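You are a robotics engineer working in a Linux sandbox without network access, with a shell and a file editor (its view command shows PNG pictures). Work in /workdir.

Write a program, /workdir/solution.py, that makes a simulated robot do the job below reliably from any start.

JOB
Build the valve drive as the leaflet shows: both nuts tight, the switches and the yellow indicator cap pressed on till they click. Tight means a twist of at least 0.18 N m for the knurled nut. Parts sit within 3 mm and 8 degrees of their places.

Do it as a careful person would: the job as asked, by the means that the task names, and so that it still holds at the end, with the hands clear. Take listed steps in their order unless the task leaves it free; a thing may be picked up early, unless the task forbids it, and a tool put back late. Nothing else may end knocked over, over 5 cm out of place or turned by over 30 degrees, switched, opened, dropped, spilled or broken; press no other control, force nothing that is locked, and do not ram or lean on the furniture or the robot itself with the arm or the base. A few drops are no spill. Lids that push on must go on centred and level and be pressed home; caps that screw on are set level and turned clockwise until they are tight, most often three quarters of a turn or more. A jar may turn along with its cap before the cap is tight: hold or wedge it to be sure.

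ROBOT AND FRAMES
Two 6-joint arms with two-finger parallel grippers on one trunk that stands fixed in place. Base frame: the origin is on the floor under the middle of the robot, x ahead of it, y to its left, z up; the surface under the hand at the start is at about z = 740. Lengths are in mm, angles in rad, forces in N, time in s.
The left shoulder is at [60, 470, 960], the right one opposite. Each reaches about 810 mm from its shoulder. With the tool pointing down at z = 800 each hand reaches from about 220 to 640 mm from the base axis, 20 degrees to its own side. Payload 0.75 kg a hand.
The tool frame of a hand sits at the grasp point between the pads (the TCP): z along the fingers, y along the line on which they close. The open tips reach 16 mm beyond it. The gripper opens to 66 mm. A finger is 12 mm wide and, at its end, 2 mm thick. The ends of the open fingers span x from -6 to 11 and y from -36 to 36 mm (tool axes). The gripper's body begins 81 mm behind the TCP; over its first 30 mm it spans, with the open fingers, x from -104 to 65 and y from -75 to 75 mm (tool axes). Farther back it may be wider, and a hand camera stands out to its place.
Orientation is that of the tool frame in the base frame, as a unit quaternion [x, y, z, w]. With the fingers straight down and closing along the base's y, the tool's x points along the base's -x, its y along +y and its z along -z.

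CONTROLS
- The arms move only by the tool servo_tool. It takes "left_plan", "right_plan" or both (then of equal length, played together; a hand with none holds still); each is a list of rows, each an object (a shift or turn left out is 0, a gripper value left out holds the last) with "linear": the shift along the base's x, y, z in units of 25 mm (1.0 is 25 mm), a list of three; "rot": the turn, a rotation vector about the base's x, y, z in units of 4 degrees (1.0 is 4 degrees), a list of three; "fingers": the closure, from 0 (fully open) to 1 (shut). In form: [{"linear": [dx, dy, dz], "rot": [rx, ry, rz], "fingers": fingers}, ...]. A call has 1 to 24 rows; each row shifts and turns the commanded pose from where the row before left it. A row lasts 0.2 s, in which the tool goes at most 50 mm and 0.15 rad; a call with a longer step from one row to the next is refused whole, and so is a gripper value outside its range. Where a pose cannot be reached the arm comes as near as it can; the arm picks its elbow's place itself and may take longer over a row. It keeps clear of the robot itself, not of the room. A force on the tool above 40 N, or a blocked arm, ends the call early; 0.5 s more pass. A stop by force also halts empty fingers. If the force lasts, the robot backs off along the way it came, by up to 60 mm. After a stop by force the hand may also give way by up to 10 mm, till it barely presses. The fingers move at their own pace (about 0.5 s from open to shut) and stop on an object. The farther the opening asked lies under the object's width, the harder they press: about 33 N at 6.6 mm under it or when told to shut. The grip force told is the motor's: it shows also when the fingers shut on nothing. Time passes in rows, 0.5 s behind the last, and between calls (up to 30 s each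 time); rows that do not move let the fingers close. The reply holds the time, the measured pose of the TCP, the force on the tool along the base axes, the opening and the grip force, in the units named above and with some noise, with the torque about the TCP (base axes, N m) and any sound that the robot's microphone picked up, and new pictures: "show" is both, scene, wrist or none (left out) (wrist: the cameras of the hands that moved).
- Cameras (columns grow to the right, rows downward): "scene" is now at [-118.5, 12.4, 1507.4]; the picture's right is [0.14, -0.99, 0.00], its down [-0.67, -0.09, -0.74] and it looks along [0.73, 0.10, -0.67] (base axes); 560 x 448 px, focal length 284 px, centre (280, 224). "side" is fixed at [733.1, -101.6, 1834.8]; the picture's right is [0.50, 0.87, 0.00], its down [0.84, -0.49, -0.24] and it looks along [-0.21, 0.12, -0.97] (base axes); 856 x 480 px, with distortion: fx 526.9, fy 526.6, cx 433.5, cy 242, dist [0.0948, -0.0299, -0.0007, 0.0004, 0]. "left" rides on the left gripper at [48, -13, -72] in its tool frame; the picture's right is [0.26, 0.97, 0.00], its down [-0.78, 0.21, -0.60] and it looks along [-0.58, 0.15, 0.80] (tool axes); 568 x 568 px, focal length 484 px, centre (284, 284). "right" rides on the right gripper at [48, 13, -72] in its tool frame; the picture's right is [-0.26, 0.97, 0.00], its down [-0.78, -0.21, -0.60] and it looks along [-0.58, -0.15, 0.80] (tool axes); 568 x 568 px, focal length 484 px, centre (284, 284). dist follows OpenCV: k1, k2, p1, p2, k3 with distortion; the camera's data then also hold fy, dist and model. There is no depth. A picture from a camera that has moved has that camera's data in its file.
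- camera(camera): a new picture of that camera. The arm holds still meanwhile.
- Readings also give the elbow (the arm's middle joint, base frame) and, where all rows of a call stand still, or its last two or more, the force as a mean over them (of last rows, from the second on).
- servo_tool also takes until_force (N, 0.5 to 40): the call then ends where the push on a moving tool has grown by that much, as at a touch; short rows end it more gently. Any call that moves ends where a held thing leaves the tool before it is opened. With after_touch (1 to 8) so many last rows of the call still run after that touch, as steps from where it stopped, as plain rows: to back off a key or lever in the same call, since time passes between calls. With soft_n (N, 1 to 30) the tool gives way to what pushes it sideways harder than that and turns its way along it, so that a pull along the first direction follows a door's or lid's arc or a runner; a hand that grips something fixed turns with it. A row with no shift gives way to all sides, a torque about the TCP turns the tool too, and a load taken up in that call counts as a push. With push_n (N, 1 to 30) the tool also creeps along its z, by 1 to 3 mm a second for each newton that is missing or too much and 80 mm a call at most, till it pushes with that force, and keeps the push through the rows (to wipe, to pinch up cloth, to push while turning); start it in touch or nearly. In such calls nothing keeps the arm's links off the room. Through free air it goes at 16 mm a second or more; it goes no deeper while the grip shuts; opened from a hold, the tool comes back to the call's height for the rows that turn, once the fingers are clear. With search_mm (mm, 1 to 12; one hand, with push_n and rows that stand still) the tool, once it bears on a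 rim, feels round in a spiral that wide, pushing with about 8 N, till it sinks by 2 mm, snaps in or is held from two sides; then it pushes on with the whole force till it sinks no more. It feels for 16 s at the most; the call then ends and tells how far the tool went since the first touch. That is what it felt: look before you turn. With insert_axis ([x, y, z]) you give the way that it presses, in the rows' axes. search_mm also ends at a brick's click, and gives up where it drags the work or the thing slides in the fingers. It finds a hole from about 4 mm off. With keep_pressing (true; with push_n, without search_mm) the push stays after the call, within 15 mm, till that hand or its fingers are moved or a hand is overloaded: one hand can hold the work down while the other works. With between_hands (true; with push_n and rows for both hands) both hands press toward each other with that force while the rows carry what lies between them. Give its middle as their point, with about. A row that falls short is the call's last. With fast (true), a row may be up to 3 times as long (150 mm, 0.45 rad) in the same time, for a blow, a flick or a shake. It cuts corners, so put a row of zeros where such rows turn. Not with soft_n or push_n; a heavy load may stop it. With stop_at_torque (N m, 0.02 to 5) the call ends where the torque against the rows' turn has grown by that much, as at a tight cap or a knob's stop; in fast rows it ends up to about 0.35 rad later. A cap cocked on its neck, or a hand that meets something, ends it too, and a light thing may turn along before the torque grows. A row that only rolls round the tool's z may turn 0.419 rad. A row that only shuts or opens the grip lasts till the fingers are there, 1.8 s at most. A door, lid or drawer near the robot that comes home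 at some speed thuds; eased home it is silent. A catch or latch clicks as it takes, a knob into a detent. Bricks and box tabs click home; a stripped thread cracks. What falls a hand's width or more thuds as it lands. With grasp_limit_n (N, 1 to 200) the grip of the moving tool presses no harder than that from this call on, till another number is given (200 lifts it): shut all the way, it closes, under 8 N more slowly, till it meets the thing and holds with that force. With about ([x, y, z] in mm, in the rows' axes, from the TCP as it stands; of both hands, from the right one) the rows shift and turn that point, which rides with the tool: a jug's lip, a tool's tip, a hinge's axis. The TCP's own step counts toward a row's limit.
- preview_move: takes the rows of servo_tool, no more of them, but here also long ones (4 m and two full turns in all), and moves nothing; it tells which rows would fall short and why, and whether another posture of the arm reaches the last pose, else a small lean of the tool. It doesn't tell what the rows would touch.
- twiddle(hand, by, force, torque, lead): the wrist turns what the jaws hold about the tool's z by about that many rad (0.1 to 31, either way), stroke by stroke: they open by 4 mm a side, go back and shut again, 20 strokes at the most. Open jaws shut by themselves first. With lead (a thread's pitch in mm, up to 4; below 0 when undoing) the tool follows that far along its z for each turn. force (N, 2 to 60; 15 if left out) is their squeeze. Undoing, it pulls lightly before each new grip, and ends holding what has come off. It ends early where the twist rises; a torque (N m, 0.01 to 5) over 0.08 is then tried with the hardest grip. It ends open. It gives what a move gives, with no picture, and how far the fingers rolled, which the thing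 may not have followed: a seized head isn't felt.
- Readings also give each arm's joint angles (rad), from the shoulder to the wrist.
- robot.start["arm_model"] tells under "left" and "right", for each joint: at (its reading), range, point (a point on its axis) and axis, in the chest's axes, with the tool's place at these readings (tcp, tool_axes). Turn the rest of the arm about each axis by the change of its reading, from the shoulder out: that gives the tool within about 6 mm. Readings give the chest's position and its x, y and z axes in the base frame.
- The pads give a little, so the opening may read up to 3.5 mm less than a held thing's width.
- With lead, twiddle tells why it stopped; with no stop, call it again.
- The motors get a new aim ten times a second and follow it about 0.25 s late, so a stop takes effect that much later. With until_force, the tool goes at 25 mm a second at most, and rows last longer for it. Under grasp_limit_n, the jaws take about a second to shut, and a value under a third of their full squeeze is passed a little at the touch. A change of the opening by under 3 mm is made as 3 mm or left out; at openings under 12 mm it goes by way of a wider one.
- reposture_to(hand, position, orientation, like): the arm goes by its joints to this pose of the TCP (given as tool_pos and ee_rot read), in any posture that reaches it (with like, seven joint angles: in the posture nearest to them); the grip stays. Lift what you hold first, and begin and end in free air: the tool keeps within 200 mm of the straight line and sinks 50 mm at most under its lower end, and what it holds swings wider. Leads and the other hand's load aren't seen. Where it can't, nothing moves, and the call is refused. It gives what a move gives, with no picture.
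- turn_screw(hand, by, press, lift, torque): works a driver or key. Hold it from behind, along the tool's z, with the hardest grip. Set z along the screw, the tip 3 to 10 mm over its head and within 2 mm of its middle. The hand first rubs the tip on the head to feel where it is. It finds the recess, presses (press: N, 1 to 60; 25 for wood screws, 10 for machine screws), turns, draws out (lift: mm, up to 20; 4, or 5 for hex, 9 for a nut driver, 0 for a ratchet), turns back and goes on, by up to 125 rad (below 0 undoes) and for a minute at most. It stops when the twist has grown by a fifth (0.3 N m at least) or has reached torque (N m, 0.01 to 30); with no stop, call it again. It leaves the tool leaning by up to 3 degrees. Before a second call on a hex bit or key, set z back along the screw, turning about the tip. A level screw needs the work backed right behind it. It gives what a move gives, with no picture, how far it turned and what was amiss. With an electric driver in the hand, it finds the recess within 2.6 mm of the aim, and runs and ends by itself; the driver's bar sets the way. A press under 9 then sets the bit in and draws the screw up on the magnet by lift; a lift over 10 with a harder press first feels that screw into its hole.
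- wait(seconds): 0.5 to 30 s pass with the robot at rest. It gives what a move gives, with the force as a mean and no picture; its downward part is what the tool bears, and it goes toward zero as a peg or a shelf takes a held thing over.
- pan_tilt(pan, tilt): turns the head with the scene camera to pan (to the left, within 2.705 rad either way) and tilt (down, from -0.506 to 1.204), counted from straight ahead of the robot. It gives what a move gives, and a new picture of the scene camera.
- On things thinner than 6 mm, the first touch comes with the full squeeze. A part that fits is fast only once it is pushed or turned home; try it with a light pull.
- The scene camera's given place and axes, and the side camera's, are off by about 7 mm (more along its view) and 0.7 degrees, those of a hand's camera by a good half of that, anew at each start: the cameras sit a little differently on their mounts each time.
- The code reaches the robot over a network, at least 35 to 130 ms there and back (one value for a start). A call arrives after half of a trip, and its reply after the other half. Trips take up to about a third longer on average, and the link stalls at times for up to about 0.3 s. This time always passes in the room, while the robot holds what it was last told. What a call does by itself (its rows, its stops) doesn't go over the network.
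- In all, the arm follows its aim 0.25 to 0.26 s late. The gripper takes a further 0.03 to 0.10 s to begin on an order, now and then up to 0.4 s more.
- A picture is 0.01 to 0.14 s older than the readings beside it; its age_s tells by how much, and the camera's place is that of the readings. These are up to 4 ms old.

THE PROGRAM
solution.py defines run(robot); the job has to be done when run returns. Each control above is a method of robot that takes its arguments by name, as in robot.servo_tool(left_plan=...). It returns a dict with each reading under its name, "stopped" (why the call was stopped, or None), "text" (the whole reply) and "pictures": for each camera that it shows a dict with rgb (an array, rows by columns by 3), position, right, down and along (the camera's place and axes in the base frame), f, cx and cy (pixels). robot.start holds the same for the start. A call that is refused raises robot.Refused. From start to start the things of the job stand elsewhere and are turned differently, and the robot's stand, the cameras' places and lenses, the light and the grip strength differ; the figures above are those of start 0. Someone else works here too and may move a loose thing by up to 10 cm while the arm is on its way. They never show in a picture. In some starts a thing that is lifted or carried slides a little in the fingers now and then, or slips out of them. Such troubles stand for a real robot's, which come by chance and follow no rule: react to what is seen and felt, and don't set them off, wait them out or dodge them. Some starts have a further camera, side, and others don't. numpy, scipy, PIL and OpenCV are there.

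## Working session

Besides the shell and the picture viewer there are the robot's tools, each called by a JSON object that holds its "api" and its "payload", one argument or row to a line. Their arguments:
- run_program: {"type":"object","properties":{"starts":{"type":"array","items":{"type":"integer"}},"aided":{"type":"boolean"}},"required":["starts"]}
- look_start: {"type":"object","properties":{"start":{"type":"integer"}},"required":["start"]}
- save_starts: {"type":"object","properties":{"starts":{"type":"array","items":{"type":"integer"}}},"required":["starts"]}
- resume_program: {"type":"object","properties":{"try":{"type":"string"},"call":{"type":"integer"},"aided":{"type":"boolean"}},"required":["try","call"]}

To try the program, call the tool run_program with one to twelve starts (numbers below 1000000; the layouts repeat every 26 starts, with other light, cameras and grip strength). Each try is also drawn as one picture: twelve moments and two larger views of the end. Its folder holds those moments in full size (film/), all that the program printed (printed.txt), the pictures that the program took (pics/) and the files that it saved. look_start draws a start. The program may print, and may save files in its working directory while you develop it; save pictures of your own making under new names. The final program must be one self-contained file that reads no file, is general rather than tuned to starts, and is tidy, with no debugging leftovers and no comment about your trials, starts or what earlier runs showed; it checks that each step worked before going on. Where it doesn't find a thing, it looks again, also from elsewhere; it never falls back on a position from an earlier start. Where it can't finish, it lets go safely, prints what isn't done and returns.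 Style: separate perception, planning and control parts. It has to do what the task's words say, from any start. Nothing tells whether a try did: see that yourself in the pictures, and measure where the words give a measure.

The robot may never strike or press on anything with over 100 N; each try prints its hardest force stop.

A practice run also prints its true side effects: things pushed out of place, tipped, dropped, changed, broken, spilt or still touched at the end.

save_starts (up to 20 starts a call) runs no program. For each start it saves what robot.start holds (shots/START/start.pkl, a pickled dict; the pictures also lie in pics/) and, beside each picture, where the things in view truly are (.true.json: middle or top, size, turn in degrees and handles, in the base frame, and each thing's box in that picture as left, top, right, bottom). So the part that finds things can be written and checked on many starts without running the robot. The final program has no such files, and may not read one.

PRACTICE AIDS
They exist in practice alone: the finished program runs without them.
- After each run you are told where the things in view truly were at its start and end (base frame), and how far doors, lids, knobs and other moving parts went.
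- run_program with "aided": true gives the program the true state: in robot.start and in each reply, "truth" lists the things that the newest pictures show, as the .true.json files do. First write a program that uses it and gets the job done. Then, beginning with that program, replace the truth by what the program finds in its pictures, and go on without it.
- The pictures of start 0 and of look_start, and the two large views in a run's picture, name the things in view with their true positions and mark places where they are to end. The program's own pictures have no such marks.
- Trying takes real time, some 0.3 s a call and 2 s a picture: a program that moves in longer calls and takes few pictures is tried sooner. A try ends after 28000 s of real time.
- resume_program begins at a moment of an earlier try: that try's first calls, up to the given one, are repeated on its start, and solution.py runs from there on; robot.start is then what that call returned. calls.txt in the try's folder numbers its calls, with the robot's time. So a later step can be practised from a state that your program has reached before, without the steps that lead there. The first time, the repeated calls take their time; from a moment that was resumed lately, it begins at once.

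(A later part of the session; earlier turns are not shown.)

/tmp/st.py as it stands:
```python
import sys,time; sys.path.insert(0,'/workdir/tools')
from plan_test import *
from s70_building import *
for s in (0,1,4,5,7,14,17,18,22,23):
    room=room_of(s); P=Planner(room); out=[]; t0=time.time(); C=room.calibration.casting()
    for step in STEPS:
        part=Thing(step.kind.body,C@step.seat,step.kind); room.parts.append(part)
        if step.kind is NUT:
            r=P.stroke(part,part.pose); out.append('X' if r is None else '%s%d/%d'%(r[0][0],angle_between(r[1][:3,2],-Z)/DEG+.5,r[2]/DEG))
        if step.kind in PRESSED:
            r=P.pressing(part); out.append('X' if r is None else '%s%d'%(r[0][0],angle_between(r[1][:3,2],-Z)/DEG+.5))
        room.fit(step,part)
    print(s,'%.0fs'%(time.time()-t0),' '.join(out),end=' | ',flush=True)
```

```bash
cd /workdir && sed -n 55,83p runs/027_start85/notes.txt; echo ...; sed -n 101,141p runs/027_start85/notes.txt; echo ...; sed -n 201,214p runs/027_start85/notes.txt
```

```text
127 179s == yellow gear
127 179s transfer left True lean 43.55 [649.  384.1 752.5]
131 187s look [ 1.1  0.8 -0.4 -0.2 -1.  -0. ] 0.92
134 191s closed 9.60 11 [ 0.7 -0.4 -0.6  0.1 -0.  -0.1]
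136 193s in hand 0.91 [-0.5  0.1  0.6  0.1  0.5 -0.1] 9.60
138 197s in hand 0.90 [-0.4  0.1  0.6  0.2  0.5 -0.2] 9.60
138 197s casting 0 True 0.84 75.43 [-0.5  0.3 -0.3  0.   0.   0. ]
139 198s lower 36.00 [ 0.6  0.4 38.3  0.  -0.1 -0.1] [ 1.5 -0.7  3.1] 
140 198s in hand 0.90 [-0.6  0.1  0.8  0.3  0.2 -0.3] 9.60
140 198s casting 0 True 0.76 83.23 [ 0.3 -0.3  0.2  0.  -0.1  0. ]
141 200s aim 0 [ 0.2 -0.  35.6  0.3  0.  -0.3]
142 201s lower 23.00 [-0.3  0.  26.9  0.4  0.2  0.1] [-9.8 10.4  5.5] 
143 202s helped [ 0.4 -1.1 24.8  0.1  0.1 -0. ] [ 1.4 -2.3  9.7]
144 204s lower 15.00 [-0.3 -0.1 20.9  0.4 -0.1  0.4] [-14.8  14.8   7.9] 
145 206s helped [-0.5  0.4 19.6  0.6  0.1  0.5] [ 11.6 -11.4  10.5]
146 208s lower 41.00 [-1.5  1.2 42.2  0.2  0.1  0.3] [ 6.1 -6.  -5.3] 
147 209s lower 36.00 [-0.4  1.7 39.5  0.4 -0.   0.2] [ 8.6 -9.3 -1.6] 
148 209s in hand 0.85 [-1.   0.   0.9  0.2 -4.9 -0.2] 10.00
148 209s casting 0 True 0.77 80.99 [-0.2  0.1 -0.1  0.  -0.   0. ]
149 211s lower 14.60 [-0.4 -0.6 15.6 -0.1 -0.2  0.3] [ 12.6 -11.9  -3.8] 
151 212s in hand 0.90 [-0.3  0.   2.2  0.2 -4.2 -0.2] 10.00
151 212s casting 0 True 0.86 121.90 [-0.1 -0.3  0.1  0.   0.1 -0.1]
151 212s SETBACK the yellow gear cannot be put on as it is held
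154 219s in hand 0.90 [-0.1  0.   0.2  0.  -0.4 -0. ] 10.00
156 221s down 1.50 [-0.2 -1.6 -1.2 -0.3  0.  -0.2]
157 222s down 4.00 [-0.1 -1.6 -1.2 -0.3  0.  -0.2]
163 229s casting 4 True 0.87 475.51 [-1.7 -0.5  0.2  0.   0.1 -0. ]
163 229s transfer right True lean 19.54 [409.9  40.8 746.4]
168 242s SETBACK the yellow gear is not where it was
...
199 288s == red gear
199 288s transfer left True lean 35.04 [571.8 200.6 752.5]
203 296s look [ 0.1  0.6 -0.7 -0.4 -0.9  0. ] 0.94
207 301s closed 10.00 11 [-0.1 -0.1  0.  -0.  -0.  -0.1]
209 303s in hand 0.90 [-0.5  0.1  0.6  0.2 -0.2 -0.1] 10.00
211 307s in hand 0.91 [-0.5  0.1  0.6  0.1 -0.2 -0.1] 10.00
211 307s casting 0 True 0.74 128.99 [-0.4 -0.1 -0.2  0.  -0.1 -0.1]
212 308s lower 29.00 [ 1.2 -0.7 31.6 -0.2 -0.2 -0. ] [-7.5  8.   1.8] 
213 308s in hand 0.90 [-0.5  0.1  0.5  0.2 -0.2 -0.1] 10.00
213 308s casting 0 True 0.77 106.34 [-0.1  0.2 -0.   0.  -0.  -0. ]
215 310s aim 0 [-0.1 -0.2 29.7  0.1  0.  -0.1]
216 312s lower 16.00 [-0.8  0.3 18.9  0.3  0.3 -0.2] [ 1.9 -2.   5.2] 
217 313s helped [ 0.2 -0.5 14.5  0.1  0.  -0.3] [  8.  -10.7  11. ]
218 314s lower 8.00 [-0.1  0.1 13.1 -0.2  0.2 -0.2] [-14.3  16.4   4.7] 
219 316s helped [-0.3  0.3 12.2 -0.2  0.2 -0.2] [ 13.1 -15.2  11.1]
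220 318s lower 34.00 [-1.7  0.3 34.2  0.2  0.1 -0.2] [ 6.1 -8.  -4.7] 
221 320s lower 29.00 [-1.  -0.7 32.2  0.   0.2 -0.1] [ 11.2 -11.4  -1. ] 
222 320s in hand 0.85 [-1.8  0.1  0.7  0.3 -6.9 -0.1] 10.00
222 320s casting 0 True 0.76 103.75 [-0.1 -0.1  0.3 -0.  -0.  -0. ]
223 321s lower 14.20 [ 0.1 -0.8 10.5 -0.4 -0.3  0. ] [ 2.6 -2.5 -5. ] 
223 321s SETBACK the red gear cannot be put on as it is held
226 326s in hand 0.89 [-0.3  0.   0.4 -0.  -0.6  0. ] 10.00
228 328s down 1.50 [-1.1 -0.8 -1.3 -0.2  0.2 -0.1]
229 329s down 4.00 [ 0.1 -1.7 -1.4 -0.4  0.  -0.1]
235 336s casting 4 True 0.86 443.74 [-1.1 -0.6  0.3 -0.   0.1  0. ]
235 336s transfer right True lean 15.42 [413.3  37.  746.6]
239 346s look [-0.1  0.7  0.4  0.4  0.  -0. ] 0.92
242 349s closed 10.00 11 [-0.6  0.9 -0.8  0.   0.2 -0. ]
244 351s in hand 0.90 [-0.4 -0.3  0.3  0.2 -0.8 -0.1] 10.00
246 354s in hand 0.89 [-0.4 -0.3  0.3  0.1 -0.9 -0. ] 10.00
246 354s casting 0 True 0.89 102.30 [0.5 0.1 0.  0.1 0.  0. ]
247 355s lower 29.00 [ 0.7 -0.3 30.8 -0.3  0.1 -0.2] [-0.1  0.3  3.1] 
248 355s in hand 0.89 [-0.4 -0.3  0.3  0.1 -0.8 -0. ] 10.00
248 355s casting 0 True 0.87 99.86 [-0.1  0.1 -0.1 -0.   0.1 -0.1]
250 357s aim 0 [ 0.8 -0.6 27.2 -0.1  0.1  0.2]
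251 359s lower 16.00 [-0.6 -0.7 18.7 -0.1  0.4  0.1] [0.8 1.  7.9] 
252 360s lower 8.00 [-0.6 -0.6  8.3 -0.1  0.3 -0. ] [1.3 1.4 4. ] 
253 361s lower -2.00 [-0.5 -0.5 -0.3 -0.1  0.3  0.1] [1.6 1.6 6.9] 
257 365s casting 0 True 0.86 210.00 [-0.2  0.  -0.  -0.   0.1  0. ]
257 365s seen 0.89 [ 0.1 -0.  -0.4 -0.3  0.4 -0. ]
257 365s == output wheel
...
346 483s == top plate
346 483s transfer right False lean 37.76 [ 671.9 -294.4  759.1]
350 496s look [-0.1  6.8 -0.8  0.3 -0.   1.1] 0.76
354 501s closed 50.30 52 [-1.4 -0.6 -0.5  0.4  1.2 -0.1]
356 503s in hand 0.73 [-1.8  0.3 -1.5 -8.7  0.4  8.8] 50.30
356 503s SETBACK no free way for the right hand
359 514s in hand 0.76 [ 0.3  0.   0.  -0.8  0.6  0.4] 50.30
360 515s surprise [-2.9 14.7  5.5 -3.7  0.1 -8.8] [  0.   -5.1 -10.9]
361 517s down 1.50 [ 1.7  8.6 15.8  2.1 -0.9 -0. ]
361 517s SETBACK the top plate did not come down to the bench
363 521s SETBACK no free way for the right hand
365 528s SETBACK the top plate slipped out of the fingers
368 530s casting 4 True 0.80 297.30 [-0.9  0.3  1.1  0.  -0.1 -0.1]
490 714s SETBACK the top plate was not found
```

```bash
cd /workdir && for r in runs/02[3-7]_start*; do s=${r##*start}; l=$((s%26)); if [ $l = 7 ]; then echo $r; awk '/== top plate/{f=1} /== nut/{f=0} f' $r/notes.txt | head -40; fi; done; cat tools/st.py | head -40
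```

```text
runs/025_start7
runs/027_start85
346 483s == top plate
346 483s transfer right False lean 37.76 [ 671.9 -294.4  759.1]
350 496s look [-0.1  6.8 -0.8  0.3 -0.   1.1] 0.76
354 501s closed 50.30 52 [-1.4 -0.6 -0.5  0.4  1.2 -0.1]
356 503s in hand 0.73 [-1.8  0.3 -1.5 -8.7  0.4  8.8] 50.30
356 503s SETBACK no free way for the right hand
359 514s in hand 0.76 [ 0.3  0.   0.  -0.8  0.6  0.4] 50.30
360 515s surprise [-2.9 14.7  5.5 -3.7  0.1 -8.8] [  0.   -5.1 -10.9]
361 517s down 1.50 [ 1.7  8.6 15.8  2.1 -0.9 -0. ]
361 517s SETBACK the top plate did not come down to the bench
363 521s SETBACK no free way for the right hand
365 528s SETBACK the top plate slipped out of the fingers
368 530s casting 4 True 0.80 297.30 [-0.9  0.3  1.1  0.  -0.1 -0.1]
490 714s SETBACK the top plate was not found
492 717s casting 4 True 0.78 305.81 [ 0.1 -0.1  0.3 -0.1  0.  -0. ]
492 717s Traceback (most recent call last):
  File "/workdir/dev/full.py", line 44, in go
    if step not in B.room.fitted: B.carry_out(step)
                                  ~~~~~~~~~~~^^^^^^
  File "/workdir/src/s70_building.py", line 78, in carry_out
    if self.advance(step):
       ~~~~~~~~~~~~^^^^^^
  File "/workdir/dev/full.py", line 35, in advance
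    if len(last)>4 or sum('not found' in n for n in last): raise RuntimeError('setbacks')
                                                           ^^^^^^^^^^^^^^^^^^^^^^^^^^^^^^
RuntimeError: setbacks

"helpers: a room and planner from a mark of a run"
import sys; sys.path.insert(0,'/workdir/dev')
from logs import *
def room_of(S):
    room=Room(Calibration()); room.calibration.__dict__.update(copy.deepcopy(S['cal'])); room.casting_found=True
    room.trays={k:Thing(tray_body(k),T,quality=.8) for k,T in S['trays'].items()}; room.leaflet=Thing(leaflet_body(),S['leaflet']); room.edge=S['edge']
    for n,T,q,fast in S['parts']: room.parts.append(Thing(BYNAME[n].body,T,BYNAME[n],q))
    for i in S['fitted']:
        p=Thing(STEPS[i].kind.body,pose(),STEPS[i].kind); room.parts.append(p); room.fit(STEPS[i],p)
    return room
def shot(D,n): return min(D['shots'],key=lambda s:abs(s['n']-n))
```

```bash
cd /workdir && for r in runs/027_start*; do echo "## $r $(cat $r/printed.txt | tail -1 | cut -c1-80)"; grep "SETBACK" $r/notes.txt | cut -c1-90 | head -14; done
```

```text
## runs/027_start102 fitted 15 setbacks 1 1090s cpu 91 MB 264 
44 71s SETBACK the fingers did not get round the motor
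## runs/027_start80 
85 118s SETBACK the motor cannot be put on as it is held
162 210s SETBACK the motor does not go onto its seat
213 272s SETBACK the motor cannot be put on as it is held
287 358s SETBACK the motor does not go onto its seat
336 417s SETBACK the motor cannot be put on as it is held
## runs/027_start81 fitted 15 setbacks 2 1136s cpu 99 MB 237 
476 838s SETBACK the switch is not where it was
624 1065s SETBACK the orange cam is not in its place
## runs/027_start85 
151 212s SETBACK the yellow gear cannot be put on as it is held
168 242s SETBACK the yellow gear is not where it was
223 321s SETBACK the red gear cannot be put on as it is held
356 503s SETBACK no free way for the right hand
361 517s SETBACK the top plate did not come down to the bench
363 521s SETBACK no free way for the right hand
365 528s SETBACK the top plate slipped out of the fingers
490 714s SETBACK the top plate was not found
## runs/027_start87 fitted 15 setbacks 0 1110s cpu 92 MB 246 
## runs/027_start90 fitted 15 setbacks 3 1172s cpu 109 MB 245 
333 564s SETBACK the nut is not where it was
534 913s SETBACK the fingers did not get round the switch
543 928s SETBACK the fingers did not get round the switch
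## runs/027_start93 fitted 15 setbacks 4 1157s cpu 101 MB 257 
79 117s SETBACK the white gear cannot be put on as it is held
211 289s SETBACK the sleeve cannot be put on as it is held
281 387s SETBACK the fingers did not get round the top plate
333 458s SETBACK the nut is not in its place
## runs/027_start94 fitted 15 setbacks 4 1271s cpu 117 MB 255 
213 300s SETBACK the left hand was stopped on its way
216 304s SETBACK the left hand was stopped on its way
638 1056s SETBACK the switch does not go onto its seat
737 1206s SETBACK the indicator cap is not where it was
## runs/027_start96 
338 521s SETBACK the fingers did not get round the nut
## runs/027_start97 fitted 15 setbacks 4 1305s cpu 152 MB 255 
126 194s SETBACK the motor does not go onto its seat
146 226s SETBACK the motor is not where it was
643 1069s SETBACK the green cam cannot be gripped as planned
697 1155s SETBACK the green cam is not in its place
## runs/027_start98 fitted 15 setbacks 0 881s cpu 74 MB 236 
## runs/027_start99 fitted 15 setbacks 1 1189s cpu 105 MB 248 
183 243s SETBACK the top plate cannot be gripped as planned
```

```bash
cd /workdir && python3 - <<'E'
import glob,re
# insertion attempts per kind with lean
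rows=[]
for r in sorted(glob.glob('runs/02[67]_start*')):
    step=None;lean=None;cur=None
    for l in open(r+'/notes.txt'):
        w=l.split()
        if len(w)<3: continue
        if w[2]=='==': step=' '.join(w[3:])
        if w[2]=='transfer': 
            lean=float(w[6]); cur=dict(r=r[5:],step=step,lean=lean,hand=w[3],aims=0,helped=[],n=w[0]); 
            if w[4]=='True': rows.append(cur)
        if w[2]=='aim' and cur: cur['aims']+=1
        if w[2]=='helped' and cur: cur['helped'].append(float(re.findall(r'-?\d+\.\d*',l.split('[')[1])[2]))
import collections
by=collections.defaultdict(list)
for c in rows:
    if c['aims']: by[c['step']].append(c)
for k,v in by.items():
    print(k,len(v),'multi',sum(c['aims']>1 for c in v),'helped',sum(bool(c['helped']) for c in v))
    for c in v:
        if c['aims']>1 or len(c['helped'])>1: print('    ',c['r'],c['n'],c['hand'],round(c['lean']),c['aims'],c['helped'])
E
```

```text
motor 29 multi 6 helped 7
     027_start80 39 left 0 5 [5.0, 5.9, 4.6, 6.8, 6.8]
     027_start80 98 left 0 8 [3.7, 3.9, 9.6, 9.3, 9.4, 9.7, 9.3, 9.3]
     027_start80 175 left 0 4 [4.3, 9.1, 8.5, 5.5]
     027_start80 224 left 1 8 [4.4, 4.4, 9.4, 8.9, 4.6, 5.1, 5.3, 6.4]
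     027_start80 298 left 0 4 [4.4, 4.1, 4.0, 4.0]
     027_start97 48 left 16 7 [17.1, 19.0, 7.8, 9.3, 8.0, 9.6, 10.0]
white gear 25 multi 3 helped 10
     026_start32 104 right 28 2 [32.8]
     026_start48 80 left 28 2 [28.8, 26.7, 26.7, 24.7]
     027_start93 56 left 36 1 [29.5, 28.5]
     027_start98 69 left 28 2 [32.9]
yellow gear 26 multi 1 helped 13
     026_start32 130 left 36 1 [22.2, 21.2]
     027_start85 127 left 44 1 [24.8, 19.6]
     027_start96 80 left 36 2 [26.6]
red gear 24 multi 1 helped 9
     026_start56 106 left 32 3 [14.0, 13.0, 20.6, 19.3, 4.5]
     027_start85 199 left 35 1 [14.5, 12.2]
output wheel 23 multi 1 helped 3
     027_start93 156 left 31 2 [11.8, 4.6, 10.8]
sleeve 48 multi 3 helped 13
     026_start57 186 left 37 3 [68.2, 67.3, -0.6]
     026_start69 158 left 40 2 [70.4, 57.1, -0.6]
     027_start96 165 left 53 2 [58.3, 4.3]
top plate 22 multi 1 helped 6
     026_start77 245 left 30 2 [30.8]
nut 44 multi 4 helped 15
     026_start63 236 right 13 2 [3.7, -1.8]
     026_start63 292 left 1 3 [6.7, 6.2]
     026_start63 353 left 1 3 [6.3, 6.6]
     027_start93 353 left 41 2 [4.8]
switch 40 multi 12 helped 23
     026_start32 575 left 30 7 [7.3, 7.4, 7.9, 6.8, 7.3, 7.5]
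     026_start39 500 left 14 2 [7.2, -0.2]
     026_start39 546 left 10 4 [7.1, 7.3, 7.3]
     026_start48 485 right 30 2 [6.4]
     026_start48 532 right 20 2 [6.0]
     026_start57 556 right 45 3 [6.9, 7.0, 2.7]
     027_start102 550 left 40 2 [7.4]
     027_start87 494 left 46 2 [6.6, 2.0]
     027_start93 653 right 20 2 [6.6]
     027_start94 521 right 30 2 [4.8]
     027_start94 573 right 35 8 [4.1, 4.4, 4.3, 4.5, 4.3, 4.4, 4.4, 4.2]
     027_start99 517 left 1 4 [5.9, 6.3, 6.3]
green cam 20 multi 0 helped 3
orange cam 20 multi 0 helped 5
indicator cap 19 multi 0 helped 7
```

```bash
cd /workdir && awk '$1>=41 && $1<=200' runs/027_start97/notes.txt | cut -c1-150 | grep -v "casting 0 True" | head -90
```

```text
48 79s survey motor:0.86 sleeve:0.86 white ge:0.93 sleeve:0.82 output w:0.66 yellow g:0.81 red gear:0.71 nut:0.83 indicato:0.79 nut:0.72 switch:0.65 s
48 79s == motor
48 79s transfer left True lean 15.90 [437.9 353.2 759. ]
52 88s look [-1.  -3.2 -1.5 -1.4 -0.2 -0. ] 0.83
56 93s closed 26.40 28 [ 0.4 -1.   0.3 -0.   0.3  0.2]
58 94s in hand 0.83 [ 1.1 -0.2 -1.9  0.5  0.2  0.2] 26.40
61 102s in hand 0.81 [ 0.5  0.2 -1.4  0.  -0.3  0. ] 26.40
62 104s surprise [  0.   25.8 -11.9  -3.8  11.6 -15.9] [ -1.    2.9 -12.1]
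62 104s lower 11.00 [ 4.7 -3.4 23.1 -1.6  0.5  1.3] [ 3.8 -3.6 11.1] 
63 104s in hand 0.83 [ 0.8 -0.1 -1.2  0.7  0.4  0.2] 26.40
64 106s surprise [  8.   19.7   0.    1.5   2.4 -14.3] [ -6.   -0.5 -12.2]
65 106s surprise [  7.3  21.3  -0.    4.5   7.7 -17.7] [ -6.7   0.6 -13.5]
65 106s aim 0 [ 5.1 -3.9 22.1 -1.8 -0.   1.3]
66 108s lower -2.00 [ 4.2 -7.3 18.7 -2.4  0.8  2.2] [-1.5  4.6 20.7] 
67 110s helped [ 4.3 -6.9 17.1 -2.4  1.6  3.2] [ 5.9 -5.  13.4]
68 111s lower 16.00 [ 4.1 -4.4 18.7 -1.6  0.9  2.7] [ 3.8 -2.   2.1] 
70 113s lower 11.00 [ 4.1 -4.4 18.6 -1.6  1.   2.9] [ 4.  -2.1  8. ] 
71 113s in hand 0.80 [ 0.3  0.1 -1.5 -0.1 -1.5 -0. ] 26.40
73 115s aim 1 [ 5.  -6.1 19.6 -2.4  1.6  3.7]
74 117s lower -2.00 [ 5.1 -6.6 19.6 -2.6  1.6  3.9] [-2.2  8.7 21.4] 
75 118s helped [ 4.8 -5.7 19.  -2.8  2.1  5. ] [ 1.5  0.9 13.9]
76 119s lower 16.00 [ 4.9 -5.3 19.4 -2.1  1.8  4.5] [3.4 1.3 3. ] 
77 120s surprise [ 12.6  11.2   5.6  -9.9   7.9 -65.7] [-7.1 -0.1 -8.6]
77 120s lower 11.00 [ 5.5 -4.8 19.5 -2.2  1.4  4.3] [ 13.7 -14.2  12.4] 
78 120s in hand 0.86 [-0.9  0.3 -0.8 -0.4 -4.2 -0.1] 26.40
79 123s lower 63.60 [-9.   2.9 59.9  1.1 -0.3 -1.6] [ 1.7 -1.6 -5.4] 
82 133s surprise [ -5.9  -4.5 -28.1   0.8   0.5  15. ] [ 7.7 -2.7 11.9]
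85 136s in hand 0.40 [-0.3 -0.4 -0.8  0.3 -1.4  0.1] 26.60
86 138s surprise [-21.4  13.2   5.9  -8.4  -0.1  15.7] [  8.5  11.9 -10.5]
86 138s lower 11.00 [-14.1  -5.   21.5  -1.4   0.1  -1.9] [ 4.2 -7.3 12.1] 
87 138s in hand 0.41 [-0.3 -0.2 -0.3  0.1 -0.8  0. ] 26.60
88 140s surprise [-21.6  15.6   0.   -8.5   5.4  22.3] [  8.6  11.8 -10.2]
89 141s surprise [-21.9   9.2  15.3  -3.3  -6.7  21.4] [  8.   12.1 -10.7]
89 141s aim 3 [-12.8  -4.8  20.7  -1.5  -0.1  -2.6]
90 143s lower -2.00 [-19.3  -8.5  13.7  -2.5  -0.5  -2.9] [  4.9 -11.9  20.1] 
91 145s helped [-24.9  -6.    7.8  -2.3  -1.6  -5.4] [ 5.2 -7.8 15.5]
92 147s lower 16.00 [-23.2   0.6  16.7  -0.3   0.4  -2.5] [-0.6 -5.9 -5.1] 
94 149s surprise [-38.2  -3.8  12.8   4.   -6.3  16. ] [16.9 15.3 -1.4]
94 149s lower 11.00 [-22.7  -2.2  12.4  -0.4  -0.4  -3.2] [-4.8 -2.1  9.1] 
95 149s in hand 0.41 [-0.3 -0.2 -0.3 -0.  -0.8 -0. ] 26.40
96 151s surprise [-37.7  -0.1   0.   -0.    1.9  11.1] [17.9 14.5 -0. ]
97 152s surprise [-35.5   0.    4.1  -8.2   3.   14.8] [16.7 15.6 -1.9]
97 152s aim 4 [-23.8  -2.3  12.8  -0.5   0.2  -2.8]
98 154s lower -2.00 [-23.1  -5.3  10.7  -1.6  -0.2  -2.9] [-0.4 -6.4 20.1] 
99 156s helped [-22.8  -4.5   9.3  -1.9  -1.6  -4.6] [ 3.6 -6.  17.3]
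100 158s lower 16.00 [-20.2   0.1  17.7  -0.1   0.3  -2.3] [-0.4 -7.7 -4.2] 
102 161s surprise [-35.2   6.2   0.2   5.5  -4.1   4.5] [16.3 12.9 -3.4]
102 161s lower 11.00 [-20.8  -0.8  14.4  -0.2  -0.4  -2.4] [-11.3   4.5   9.2] 
103 161s in hand 0.41 [-0.2 -0.1 -0.4 -0.1 -0.7 -0. ] 26.40
104 162s surprise [-31.8   1.9  -0.   -9.9  -1.1  -0.2] [16.4 13.5 -1.7]
105 163s surprise [-31.4   0.    6.8  -9.7  -0.2  18.7] [14.9 14.5 -2.8]
105 163s aim 5 [-20.9  -4.7  13.8  -0.8   0.2  -2.6]
106 165s lower -2.00 [-21.7  -5.   11.2  -1.4  -0.2  -2.7] [-8.6  0.9 17.8] 
107 167s helped [-24.   -3.3   8.   -1.4  -1.4  -4.7] [  6.9 -10.9  16.3]
108 169s lower 16.00 [-18.6  -0.1  17.8  -0.2   0.3  -1.9] [ 0.6 -8.2 -4.7] 
110 172s surprise [-33.2   7.4   0.7  -9.    2.2  15.6] [15.5 15.  -5.3]
110 172s lower 11.00 [-21.6  -3.2  16.3  -0.9   0.2  -2.5] [ 0.1 -9.6 14.6] 
111 172s in hand 0.39 [-0.3 -0.2 -0.3  0.  -0.7  0. ] 26.40
112 173s surprise [-33.8   7.4   0.   -6.1   1.9  10.6] [15.7 14.7 -4.9]
113 174s surprise [-33.5   6.    6.6  -6.2   0.   15. ] [14.7 15.5 -6.2]
113 174s aim 6 [-19.9  -2.5  16.2  -1.    0.   -2.7]
114 176s lower -2.00 [-22.1  -6.1  13.4  -1.7  -0.4  -2.8] [-8.5 -1.5 21. ] 
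115 178s helped [-24.8  -4.3   9.6  -1.6  -1.6  -4.9] [  7.3 -11.   18.6]
116 180s lower 16.00 [-22.1  -0.1  17.8   0.1   0.2  -2.2] [  2.6 -13.5  -3.8] 
118 182s surprise [-31.2   3.4   8.5   2.1  -2.7   3. ] [13.2 13.3 -4.6]
118 182s lower 11.00 [-18.5  -3.1  15.6  -0.6  -0.2  -2. ] [-8.9 -0.1 12.2] 
119 182s in hand 0.38 [-0.3 -0.2 -0.4  0.1 -0.7  0. ] 26.40
120 184s surprise [-29.3   1.1   0.   -4.1  -8.    3.5] [15.7 10.9 -0.7]
121 185s surprise [-30.7   0.    3.2  -2.2   6.5   5.1] [13.3 13.3 -1.4]
121 185s aim 7 [-20.3  -3.4  15.3  -0.8  -0.1  -1.9]
122 187s lower -2.00 [-20.3  -5.7  13.   -1.9   0.1  -2.8] [-4.7 -4.6 21.4] 
123 188s helped [-22.   -4.   10.   -2.1  -1.2  -4.9] [  8.8 -13.4  17.8]
124 191s lower 16.00 [-16.7  -0.7  18.9  -0.2  -0.3  -2. ] [  3.4 -13.3  -3.4] 
126 194s surprise [ 29.4  -4.4  -9.9  22.6  -7.4 -18.8] [-12.4 -17.8   7.5]
126 194s lower 82.00 [21.3  6.9 74.3  1.7 -0.8  2.3] [ 1.1 -1.5 -5. ] 
126 194s SETBACK the motor does not go onto its seat
129 198s surprise [ 26.2 -16.  -14.9   6.9  -1.1   1.8] [  0.4 -15.6  12. ]
131 201s surprise [ -5.3 -20.9   0.8   3.5  -1.5  -7.1] [ 4.9 -0.2 10.3]
132 201s in hand 0.62 [-0.2 -0.1 -0.4 -0.1 -0.6 -0. ] 26.40
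133 203s surprise [ 24.   -9.6  -5.  -10.4  -1.4  10.2] [ -3.1 -10.5   5.7]
134 204s down 1.50 [ 5.2  6.6 -0.6  0.4 -0.   0.8]
135 205s down 4.00 [ 5.3  5.6 -0.7  0.2 -0.2  0.9]
137 209s surprise [ 20.7   3.7 -12.8   7.4  -1.3  -7.7] [ -1.7 -11.3   2.1]
142 217s casting 4 True 0.81 458.43 [ 0.3  1.3 -0.3  0.1  0.   0. ]
144 219s transfer left True lean 24.23 [467.5 167.9 750.6]
146 226s SETBACK the motor is not where it was
148 231s casting 4 True 0.81 462.23 [-0.  -0.2 -0.2  0.   0.  -0. ]
150 233s transfer left True lean 23.40 [466.7 167.6 754.3]
152 240s look [ 0.5 -0.4 -1.8  0.8 -1.4 -0. ] 0.84
157 246s closed 26.40 28 [ 1.3 -0.3 -0.1  0.3  0.4  0.4]
```

```bash
cd /workdir && awk '$1>=573 && $1<=680' runs/027_start94/notes.txt | cut -c1-150 | grep -v "casting 0 True" | head -70; awk '$1>=200 && $1<=222' runs/027_start94/notes.txt | cut -c1-150; cat tools/calls.py; cat tools/relerr.py
```

```text
573 963s seen 0.81 [ 1.  -0.4 -0.2  0.3  0.4  1. ]
573 963s == switch
573 963s transfer right True lean 34.58 [ 427.3 -222.1  750.7]
577 972s look [-2.2  0.8 -0.6 -0.2  1.3  0.4] 0.75
582 979s closed 26.90 28 [ 0.  -0.2 -1.1 -0.5  0.6  0.2]
584 980s in hand 0.74 [0.4 0.1 0.5 0.3 0.1 0.1] 26.90
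586 985s in hand 0.80 [ 0.7 -0.   1.5  0.6  6.2  0.6] 26.90
588 988s in hand 0.80 [-1.4 -0.1  3.8  0.1  0.3  0. ] 26.90
590 990s in hand 0.80 [-0. -0.  0.  0. -0. -0.] 26.90
591 992s lower 12.50 [-0.2  0.4 11.5  0.3 -0.1 -0. ] [-7.5 -7.8  3.3] 
592 992s in hand 0.73 [ 0.4 -0.  -0.6  0.1  0.  -0.2] 26.90
593 993s aim 0 [-0.2  0.7 10.9  0.3  0.2 -0.1]
594 994s lower -0.50 [-0.2 -0.2  4.4  0.   0.1 -0.1] [-7.7 -9.2  7.1] 
595 996s helped [-0.5 -0.1  4.1  0.1  0.2 -0.1] [ 2.4  4.3 11. ]
596 998s lower 17.50 [ 1.1  1.7 17.7  0.3 -0.2  0.2] [ 5.5  6.3 -5.4] 
597 1000s lower 12.50 [-0.2  0.6 12.9 -0.2  0.  -0. ] [-6.1 -6.8  3.6] 
598 1000s in hand 0.76 [ 0.2 -0.  -0.3  0.1 -0.  -0.1] 26.90
599 1001s aim 1 [-0.1  0.6 11.2 -0.2  0.1  0. ]
600 1002s lower -0.50 [-0.9 -1.4  4.6 -0.7  0.1 -0.1] [-7.6 -8.7  7.6] 
601 1004s helped [-1.3 -1.8  4.4 -0.8  0.2 -0. ] [ 4.9  5.8 11.8]
602 1006s lower 17.50 [-0.2  1.2 19.   0.   0.   0.2] [ 9.2  8.6 -7.3] 
603 1007s lower 12.50 [ 0.8 -0.8 12.4 -0.   0.2  0.1] [-7.5 -7.3  4.5] 
604 1007s in hand 0.79 [ 0.  -0.   0.   0.1  0.  -0. ] 26.90
604 1007s aim 2 [ 0.  -1.4 12.4  0.1  0.1  0.1]
605 1010s lower -0.50 [ 1.4 -0.8  4.6 -0.6 -0.2  0. ] [-4.9 -5.6  8.6] 
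606 1011s helped [ 1.2 -0.9  4.3 -0.5  0.1  0.1] [ 2.3  2.8 12. ]
607 1013s lower 17.50 [ 0.1 -0.2 20.  -0.2  0.1  0.3] [ 1.1  1.  -6.2] 
608 1015s lower 12.50 [-0.1  1.2  9.6  0.4 -0.1  0.2] [-2.5 -2.4  2.8] 
609 1015s in hand 0.73 [ 0.2 -0.1 -0.4  0.2  0.1 -0.1] 26.90
610 1016s aim 3 [ 1.2  1.1  9.3  0.5 -0.  -0.3]
611 1018s lower -0.50 [-0.2 -1.9  4.8 -0.6  0.1 -0.1] [-5.2 -5.2  5.2] 
612 1019s helped [-0.4 -1.8  4.5 -0.6  0.2 -0.3] [4.2 6.3 9.9]
613 1021s lower 17.50 [ 0.5  1.  17.2  0.3 -0.  -0. ] [ 5.8  5.6 -6.1] 
614 1023s lower 12.50 [ 1.3 -0.6 14.7 -0.4  0.1  0.2] [-7.9 -6.3  3.6] 
615 1023s in hand 0.71 [ 0.4 -0.1 -0.7  0.2  0.1 -0.3] 26.90
616 1024s aim 4 [-1.3  0.4 12.6 -0.3 -0.1  0.1]
617 1025s lower -0.50 [-1.9 -1.   4.5 -0.6  0.  -0.3] [-6.  -7.5  5.9] 
618 1027s helped [-2.3 -1.4  4.3 -0.7  0.4 -0.5] [ 5.7  4.9 11.1]
619 1029s lower 17.50 [-0.8  0.6 20.3  0.1  0.2  0.1] [ 1.6  1.8 -6.2] 
620 1031s lower 12.50 [-0.5 -0.4 15.3 -0.1  0.3 -0.2] [-6.8 -6.1  3.1] 
621 1031s in hand 0.72 [ 0.2 -0.1 -0.3  0.1  0.  -0.1] 26.90
622 1032s aim 5 [ 0.2 -2.4 12.2  0.3  0.4  0.2]
623 1034s lower -0.50 [-0.3 -0.5  4.5 -0.3  0.   0.2] [-2.  -2.2  7.2] 
624 1035s helped [-0.4 -0.6  4.4 -0.4  0.3  0.3] [ 6.7  6.3 10.7]
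625 1037s lower 17.50 [ 1.7  2.2 14.8  0.5 -0.5  0.1] [ 6.2  5.2 -5.5] 
626 1038s lower 12.50 [-0.2  0.6 14.2 -0.2 -0.1 -0.2] [10.3 11.7 -7.5] 
627 1038s in hand 0.79 [ 0.2 -0.  -0.3  0.1  0.  -0.2] 26.90
628 1040s aim 6 [ 1.2  2.  13.   0.2  0.4 -0.8]
629 1042s lower -0.50 [-0.7 -1.2  4.7 -0.5  0.  -0. ] [-9.  -9.9  6.1] 
630 1044s helped [-1.1 -1.4  4.4 -0.6  0.3 -0.1] [ 6.3  6.  10.1]
631 1046s lower 17.50 [-0.4  1.2 17.7  0.1  0.2 -0. ] [ 8.   7.9 -6.4] 
632 1047s lower 12.50 [ 0.7  0.7 11.9  0.1  0.1  0.1] [-7.7 -7.4  3.2] 
633 1047s in hand 0.70 [ 0.3 -0.1 -0.4  0.2  0.  -0.3] 26.90
634 1049s aim 7 [-1.2  0.1 12.3 -0.4 -0.3 -0.2]
635 1050s lower -0.50 [-0.4 -1.2  4.5 -0.4 -0.  -0.2] [-8.8 -8.4  5.4] 
636 1052s helped [-0.8 -1.2  4.2 -0.5  0.4 -0.2] [ 0.7  2.8 12.8]
637 1054s lower 17.50 [ 1.3  1.9 14.9  0.5 -0.2  0.1] [ 6.3  5.1 -5.7] 
638 1056s lower 38.80 [ 0.8 -0.6 40.8 -0.3 -0.1  0. ] [ 3.1  1.7 -5.8] 
638 1056s SETBACK the switch does not go onto its seat
642 1064s in hand 0.87 [ 0.2  0.1 -1.5 -0.  -0.  -0.1] 26.90
644 1066s down 1.50 [-0.3  0.1 -2.  -0.2 -0.1  0.1]
645 1067s down 4.00 [-0.2  0.1 -2.3  0.1  0.3 -0.1]
651 1076s casting 4 True 0.75 527.06 [ 4.7 -1.4  1.2 -0.1 -0.7 -0.7]
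651 1076s transfer right True lean 45.56 [361.5  49.  746.1]
653 1081s look [-0.7 -1.3 -1.  -0.3 -0.4  0.2] 0.91
656 1085s closed 26.90 28 [ 0.8  0.9 -0.1 -0.  -0.1  0. ]
658 1086s in hand 0.87 [-1.3 -0.1  1.3 -0.4 -0.5  0.1] 26.90
661 1094s in hand 0.92 [-1.2 -0.1  1.3 -0.7 -0.3 -0. ] 26.90
662 1096s lower 12.50 [ 0.1 -0.6 15.2 -0.3  0.2 -0.1] [-4.7 -3.8  3.4] 
663 1096s in hand 0.90 [-1.3 -0.   1.2 -0.7 -0.4  0.1] 26.90
201 280s transfer left True lean 34.27 [459.6 -93.3 754.1]
205 290s look [-1.1 -1.2 -0.4 -0.2  0.7 -0.3] 0.84
210 296s closed 51.40 52 [ 0.1 -1.3  2.1 -0.1  0.  -0.3]
212 298s in hand 0.76 [-0.4  0.2 -0.5  0.  -0.  -0.2] 51.40
213 300s SETBACK the left hand was stopped on its way
216 304s SETBACK the left hand was stopped on its way
221 314s in hand 0.78 [-0.5  0.2 -0.4  0.  -0.  -0.2] 51.40
import sys; sys.path.insert(0,'/workdir/dev')
from logs import *
D=load(int(sys.argv[1]),int(sys.argv[2])); a,b=int(sys.argv[3]),int(sys.argv[4]); cal=Calibration(); prev={}
for c in D['calls']:
    for h in HANDS:
        if h+'_plan' in c['kw'] or c['kw'].get('hand')==h:
            q=inverse(h,reading(c,h)); cal.state=c['state']; T=cal.tool(h,q); lead=inverse(h,c['cmd'][h])-q-lag_of(q)[0]
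            if a<=c['n']<=b:
                print(c['n'],h[0],'%-8s'%[s for s in c['stack'] if s not in('play','follow','move','<genexpr>','g')][0][:8],len(c['kw'].get(h+'_plan',[])),'tip',apply(T,TIP),'dq',np.round((q-prev.get(h,q))*1e3).astype(int),'lead',np.round(lead*1e3).astype(int),'F',np.round(c['r'][h+'_force']).astype(int),c['r'][h+'_gripper_width'],(c['r']['stopped'] or '')[:70],c['r'].get('heard',''))
            prev[h]=q
    if c['name']=='camera' and a<=c['n']<=b: print(c['n'],'camera',c['stack'][3:5])
print(q.round(2))
"relerr.py RUN START [A B]: believed minus true place of the held part in the casting's frame, for pictures with a held part"
import sys; sys.path.insert(0,'/workdir/dev')
from logs import *
def rows(D,a=0,b=10**9):
    for i,sh in enumerate(D['shots']):
        if not sh['held'] or not sh['truth'] or not a<=sh['n']<=b: continue
        nxt=D['shots'][min(i+1,len(D['shots'])-1)]; kind=BYNAME[sh['held']]
        c=[t for t in sh['truth'] if 'casting' in t['name']]
        ts=[t for t in sh['truth'] if NAMES.get(t['name']) is kind or (kind in CAMS and t['name']=='switch cam')]
        if not c or not ts or nxt['held']!=sh['held']: continue
        cal=nxt['cal']; T=cal.tool(sh['h'],sh['joints'])@nxt['in_hand']; C=cal.casting()
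        t=min(ts,key=lambda t:norm(np.array(t['centre'])-T[:3,3])); Ct=pose([*c[0]['centre'][:2],740],rot_z(c[0]['yaw']*DEG))
        true=apply(inv(Ct),np.array(t['centre'],float)); bel=apply(inv(C)@T,[0,0,t['size'][2]/2 if kind is not TOP_PLATE else 6])
        yield sh,true,bel,t,T
if __name__=='__main__':
    D=load(int(sys.argv[1]),int(sys.argv[2]))
    for sh,true,bel,t,T in rows(D,*map(int,sys.argv[3:])):
        print(sh['n'],sh['h'][0],sh['held'],sh['stack'][1:3],'true',true,'err',bel-true,'tilt',t.get('tilt'),round(angle_between(T[:3,2],Z)/DEG,1),t['size'])
```

```bash
cd /workdir && python3 tools/calls.py 27 97 56 100 | cut -c1-210; python3 tools/shots.py 27 97 61,63,71,85,87,95 0.7 3
```

```text
56 l grip     1 tip [435.7 348.7 753.2] dq [ 0  0 -1  2  0  0] lead [ 3 12 -2  1  0 -2] F [-7  2  1] 26.4  
57 l pick     5 tip [435.9 348.9 779.8] dq [  1 -57  -3  -5  58   8] lead [  2 -15  -6   0   7   2] F [ 2 -1 -6] 26.4  
58 camera ['pick', 'bring']
59 l travel   24 tip [458.3  10.1 852.3] dq [  660   296  -834  -279   112 -2320] lead [  2  25 -26  -3  10  -5] F [-9 11  0] 26.4  
60 l travel   4 tip [450.5  -8.5 853.3] dq [  31   23  -43  -12   -3 -109] lead [  0  24 -22  -4  11  -3] F [-4  5  1] 26.4  
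61 camera ['look_down', 'bring_over']
62 l lower    9 tip [459.3  -6.  795.8] dq [ -10   60   82  -28 -158   60] lead [ 11  45  -3  -7  11 -13] F [ 4 -4 11] 26.4  
63 camera ['look_down', 'put_on']
64 l settle   1 tip [459.7  -6.5 795.1] dq [-3  2 -3 10 -2 -4] lead [ 11  42   0   5   4 -17] F [1 0 9] 26.4  
65 l settle   1 tip [459.8  -6.7 794.9] dq [ 0 -2  4 -1 -5  1] lead [ 13  46  -5   8  13 -22] F [ 3 -3 11] 26.4  
66 l lower    7 tip [461.2  -9.8 791.4] dq [ -3  13 -14  12  -9  12] lead [ 17  57  -2  -2   4 -35] F [-2  5 21] 26.4  
67 l push     2 tip [461.2  -9.3 789.8] dq [-4  2 -1 12  0 10] lead [  9  42  19   1  11 -14] F [ 6 -5 13] 26.6  
68 l lower    3 tip [459.5  -7.6 791.4] dq [  4   0  -7 -10  22  -5] lead [ 17  22  12  -9  21 -49] F [ 4 -2  2] 26.4  
69 l sync     0 tip [459.4  -7.5 791.4] dq [ 0  0 -1  2  2  1] lead [ 17  22  13 -11  19 -50] F [ 1  2 -1] 26.4  
70 l lower    4 tip [459.5  -7.5 791.3] dq [ 0 -1  2  1 -3  2] lead [ 18  35  14 -13  12 -49] F [ 4 -2  8] 26.4  
71 camera ['look_down', 'put_on']
72 l settle   2 tip [460.6  -7.4 792. ] dq [  6  -6  15 -28 -15  17] lead [ 24  31  26 -22   6 -46] F [10 -9 11] 26.2  
73 l settle   1 tip [460.7  -7.4 792.2] dq [  1  -8  18  -7 -17  19] lead [ 26  33  24 -23  11 -61] F [ 14 -16  11] 26.2  
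74 l lower    5 tip [461.   -7.7 792.2] dq [ 1 -1  3 -4 -5  7] lead [ 28  60  23 -27  -1 -65] F [-2  9 21] 26.2  
75 l push     3 tip [460.3  -7.  791.7] dq [-2 -3  7  7 -4 17] lead [ 11  50  17   5  17 -25] F [ 2  1 14] 26.6  
76 l lower    4 tip [460.2  -6.8 792.1] dq [  1   8 -19  -3  20 -11] lead [ 28  27   8 -27  20 -81] F [3 1 3] 26.4  
77 l lower    3 tip [460.6  -7.  792.1] dq [ 2  0  1 -7 -2  1] lead [ 27  40  19 -20  17 -79] F [ 14 -14  12] 26.4  
78 camera ['look_down', 'put_on']
79 l lower    10 tip [451.7 -10.4 852. ] dq [ 15 -63 -82  16 158 -56] lead [  0 -16  -8   4   2  -1] F [ 2 -2 -5] 26.6  
80 l sync     0 tip [446.9 -11.8 851.6] dq [ 9 -1  3 -3  7 -3] lead [ -9 -15 -11   7  -5   2] F [ 4 -4  1] 26.6  
81 l travel   24 tip [434.2  -1.1 862.8] dq [-137  -46   30  394   31 2909] lead [ -4 -14  -1   5   1   2] F [ 11 -13  -2] 26.6  
82 l travel   14 tip [443.7  -4.8 843.7] dq [ -65   36   25  174  -47 1239] lead [ -2  25 -14   3   6   2] F [-3  3  2] 26.6  
83 l sync     0 tip [440.8  -5.1 843.1] dq [ 5  1 -1 -6  8 -3] lead [ -7  24 -12   9  -1   5] F [ 1 -1 -1] 26.6  
84 l travel   5 tip [449.2  -6.4 847.9] dq [ -9  12 -36   2   7   7] lead [ 0 11  2  8 -8  1] F [-10  11   0] 26.6  
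85 camera ['look_down', 'bring_over']
86 l lower    9 tip [442.9 -19.1 794.7] dq [  10   48  102   68 -182  -90] lead [-20  39  19  -4   3   8] F [ 4 -7 12] 26.6  
87 camera ['look_down', 'put_on']
88 l settle   2 tip [442.7 -18.9 794.4] dq [ 2  0  1 -9 -2 -4] lead [-23  43  14 -21  13  22] F [-5  0 13] 26.6  
89 l settle   1 tip [443.  -18.8 794.3] dq [ 1  2 -6 -5  4  0] lead [-26  39  29 -18  -3  24] F [ 6 -8 15] 26.6  
90 l lower    8 tip [440.4 -24.7 787.3] dq [ 11   6  16   2 -41  -8] lead [-39  57  16 -20  16  31] F [  5 -12  20] 26.6  
91 l push     5 tip [434.2 -26.2 781.4] dq [ 13   8   1 -16   2 -27] lead [-10  42  27 -11  10  28] F [ 5 -8 16] 26.6  
92 l lower    8 tip [432.1 -20.  790.4] dq [-11 -21  11  16  37  50] lead [-41  -5 -21 -11  17  22] F [-1 -6 -5] 26.6  
93 l sync     0 tip [430.5 -19.8 789.2] dq [  3  -1   5  -4  -1 -10] lead [-43  -3 -26  -7  18  32] F [ 9 -9  0] 26.6  
94 l lower    5 tip [432.5 -22.9 786. ] dq [  4  19 -27 -10   3   9] lead [-44  29   9 -11  -5  21] F [-5 -2  9] 26.4  
95 camera ['look_down', 'put_on']
96 l settle   1 tip [432.5 -23.  786. ] dq [ 0  0  0  0 -1  3] lead [-46  31   8 -12  10  18] F [  4 -12  10] 26.6  
97 l settle   1 tip [432.2 -23.  786.5] dq [-2 -2  4 10 -2 -4] lead [-46  28  21  -7  12  24] F [ 0 -8  7] 26.6  
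98 l lower    10 tip [433.5 -24.9 784.4] dq [  2  -4  19   3 -33 -14] lead [-50  51  16 -19   4  31] F [ 0 -6 20] 26.4  
99 l push     5 tip [432.9 -24.1 783. ] dq [  5  -2   4 -20  -3 -20] lead [-7 49 25 -6 16 25] F [ 4 -6 17] 26.6  
100 l lower    9 tip [432.8 -19.  791.4] dq [-12 -10  -8  15  44  42] lead [-44 -10  -4  -7   5  22] F [ 0 -8 -4] 26.6  
[-0.  -0.4  2.1 -0.   1.4 -0.1]
```

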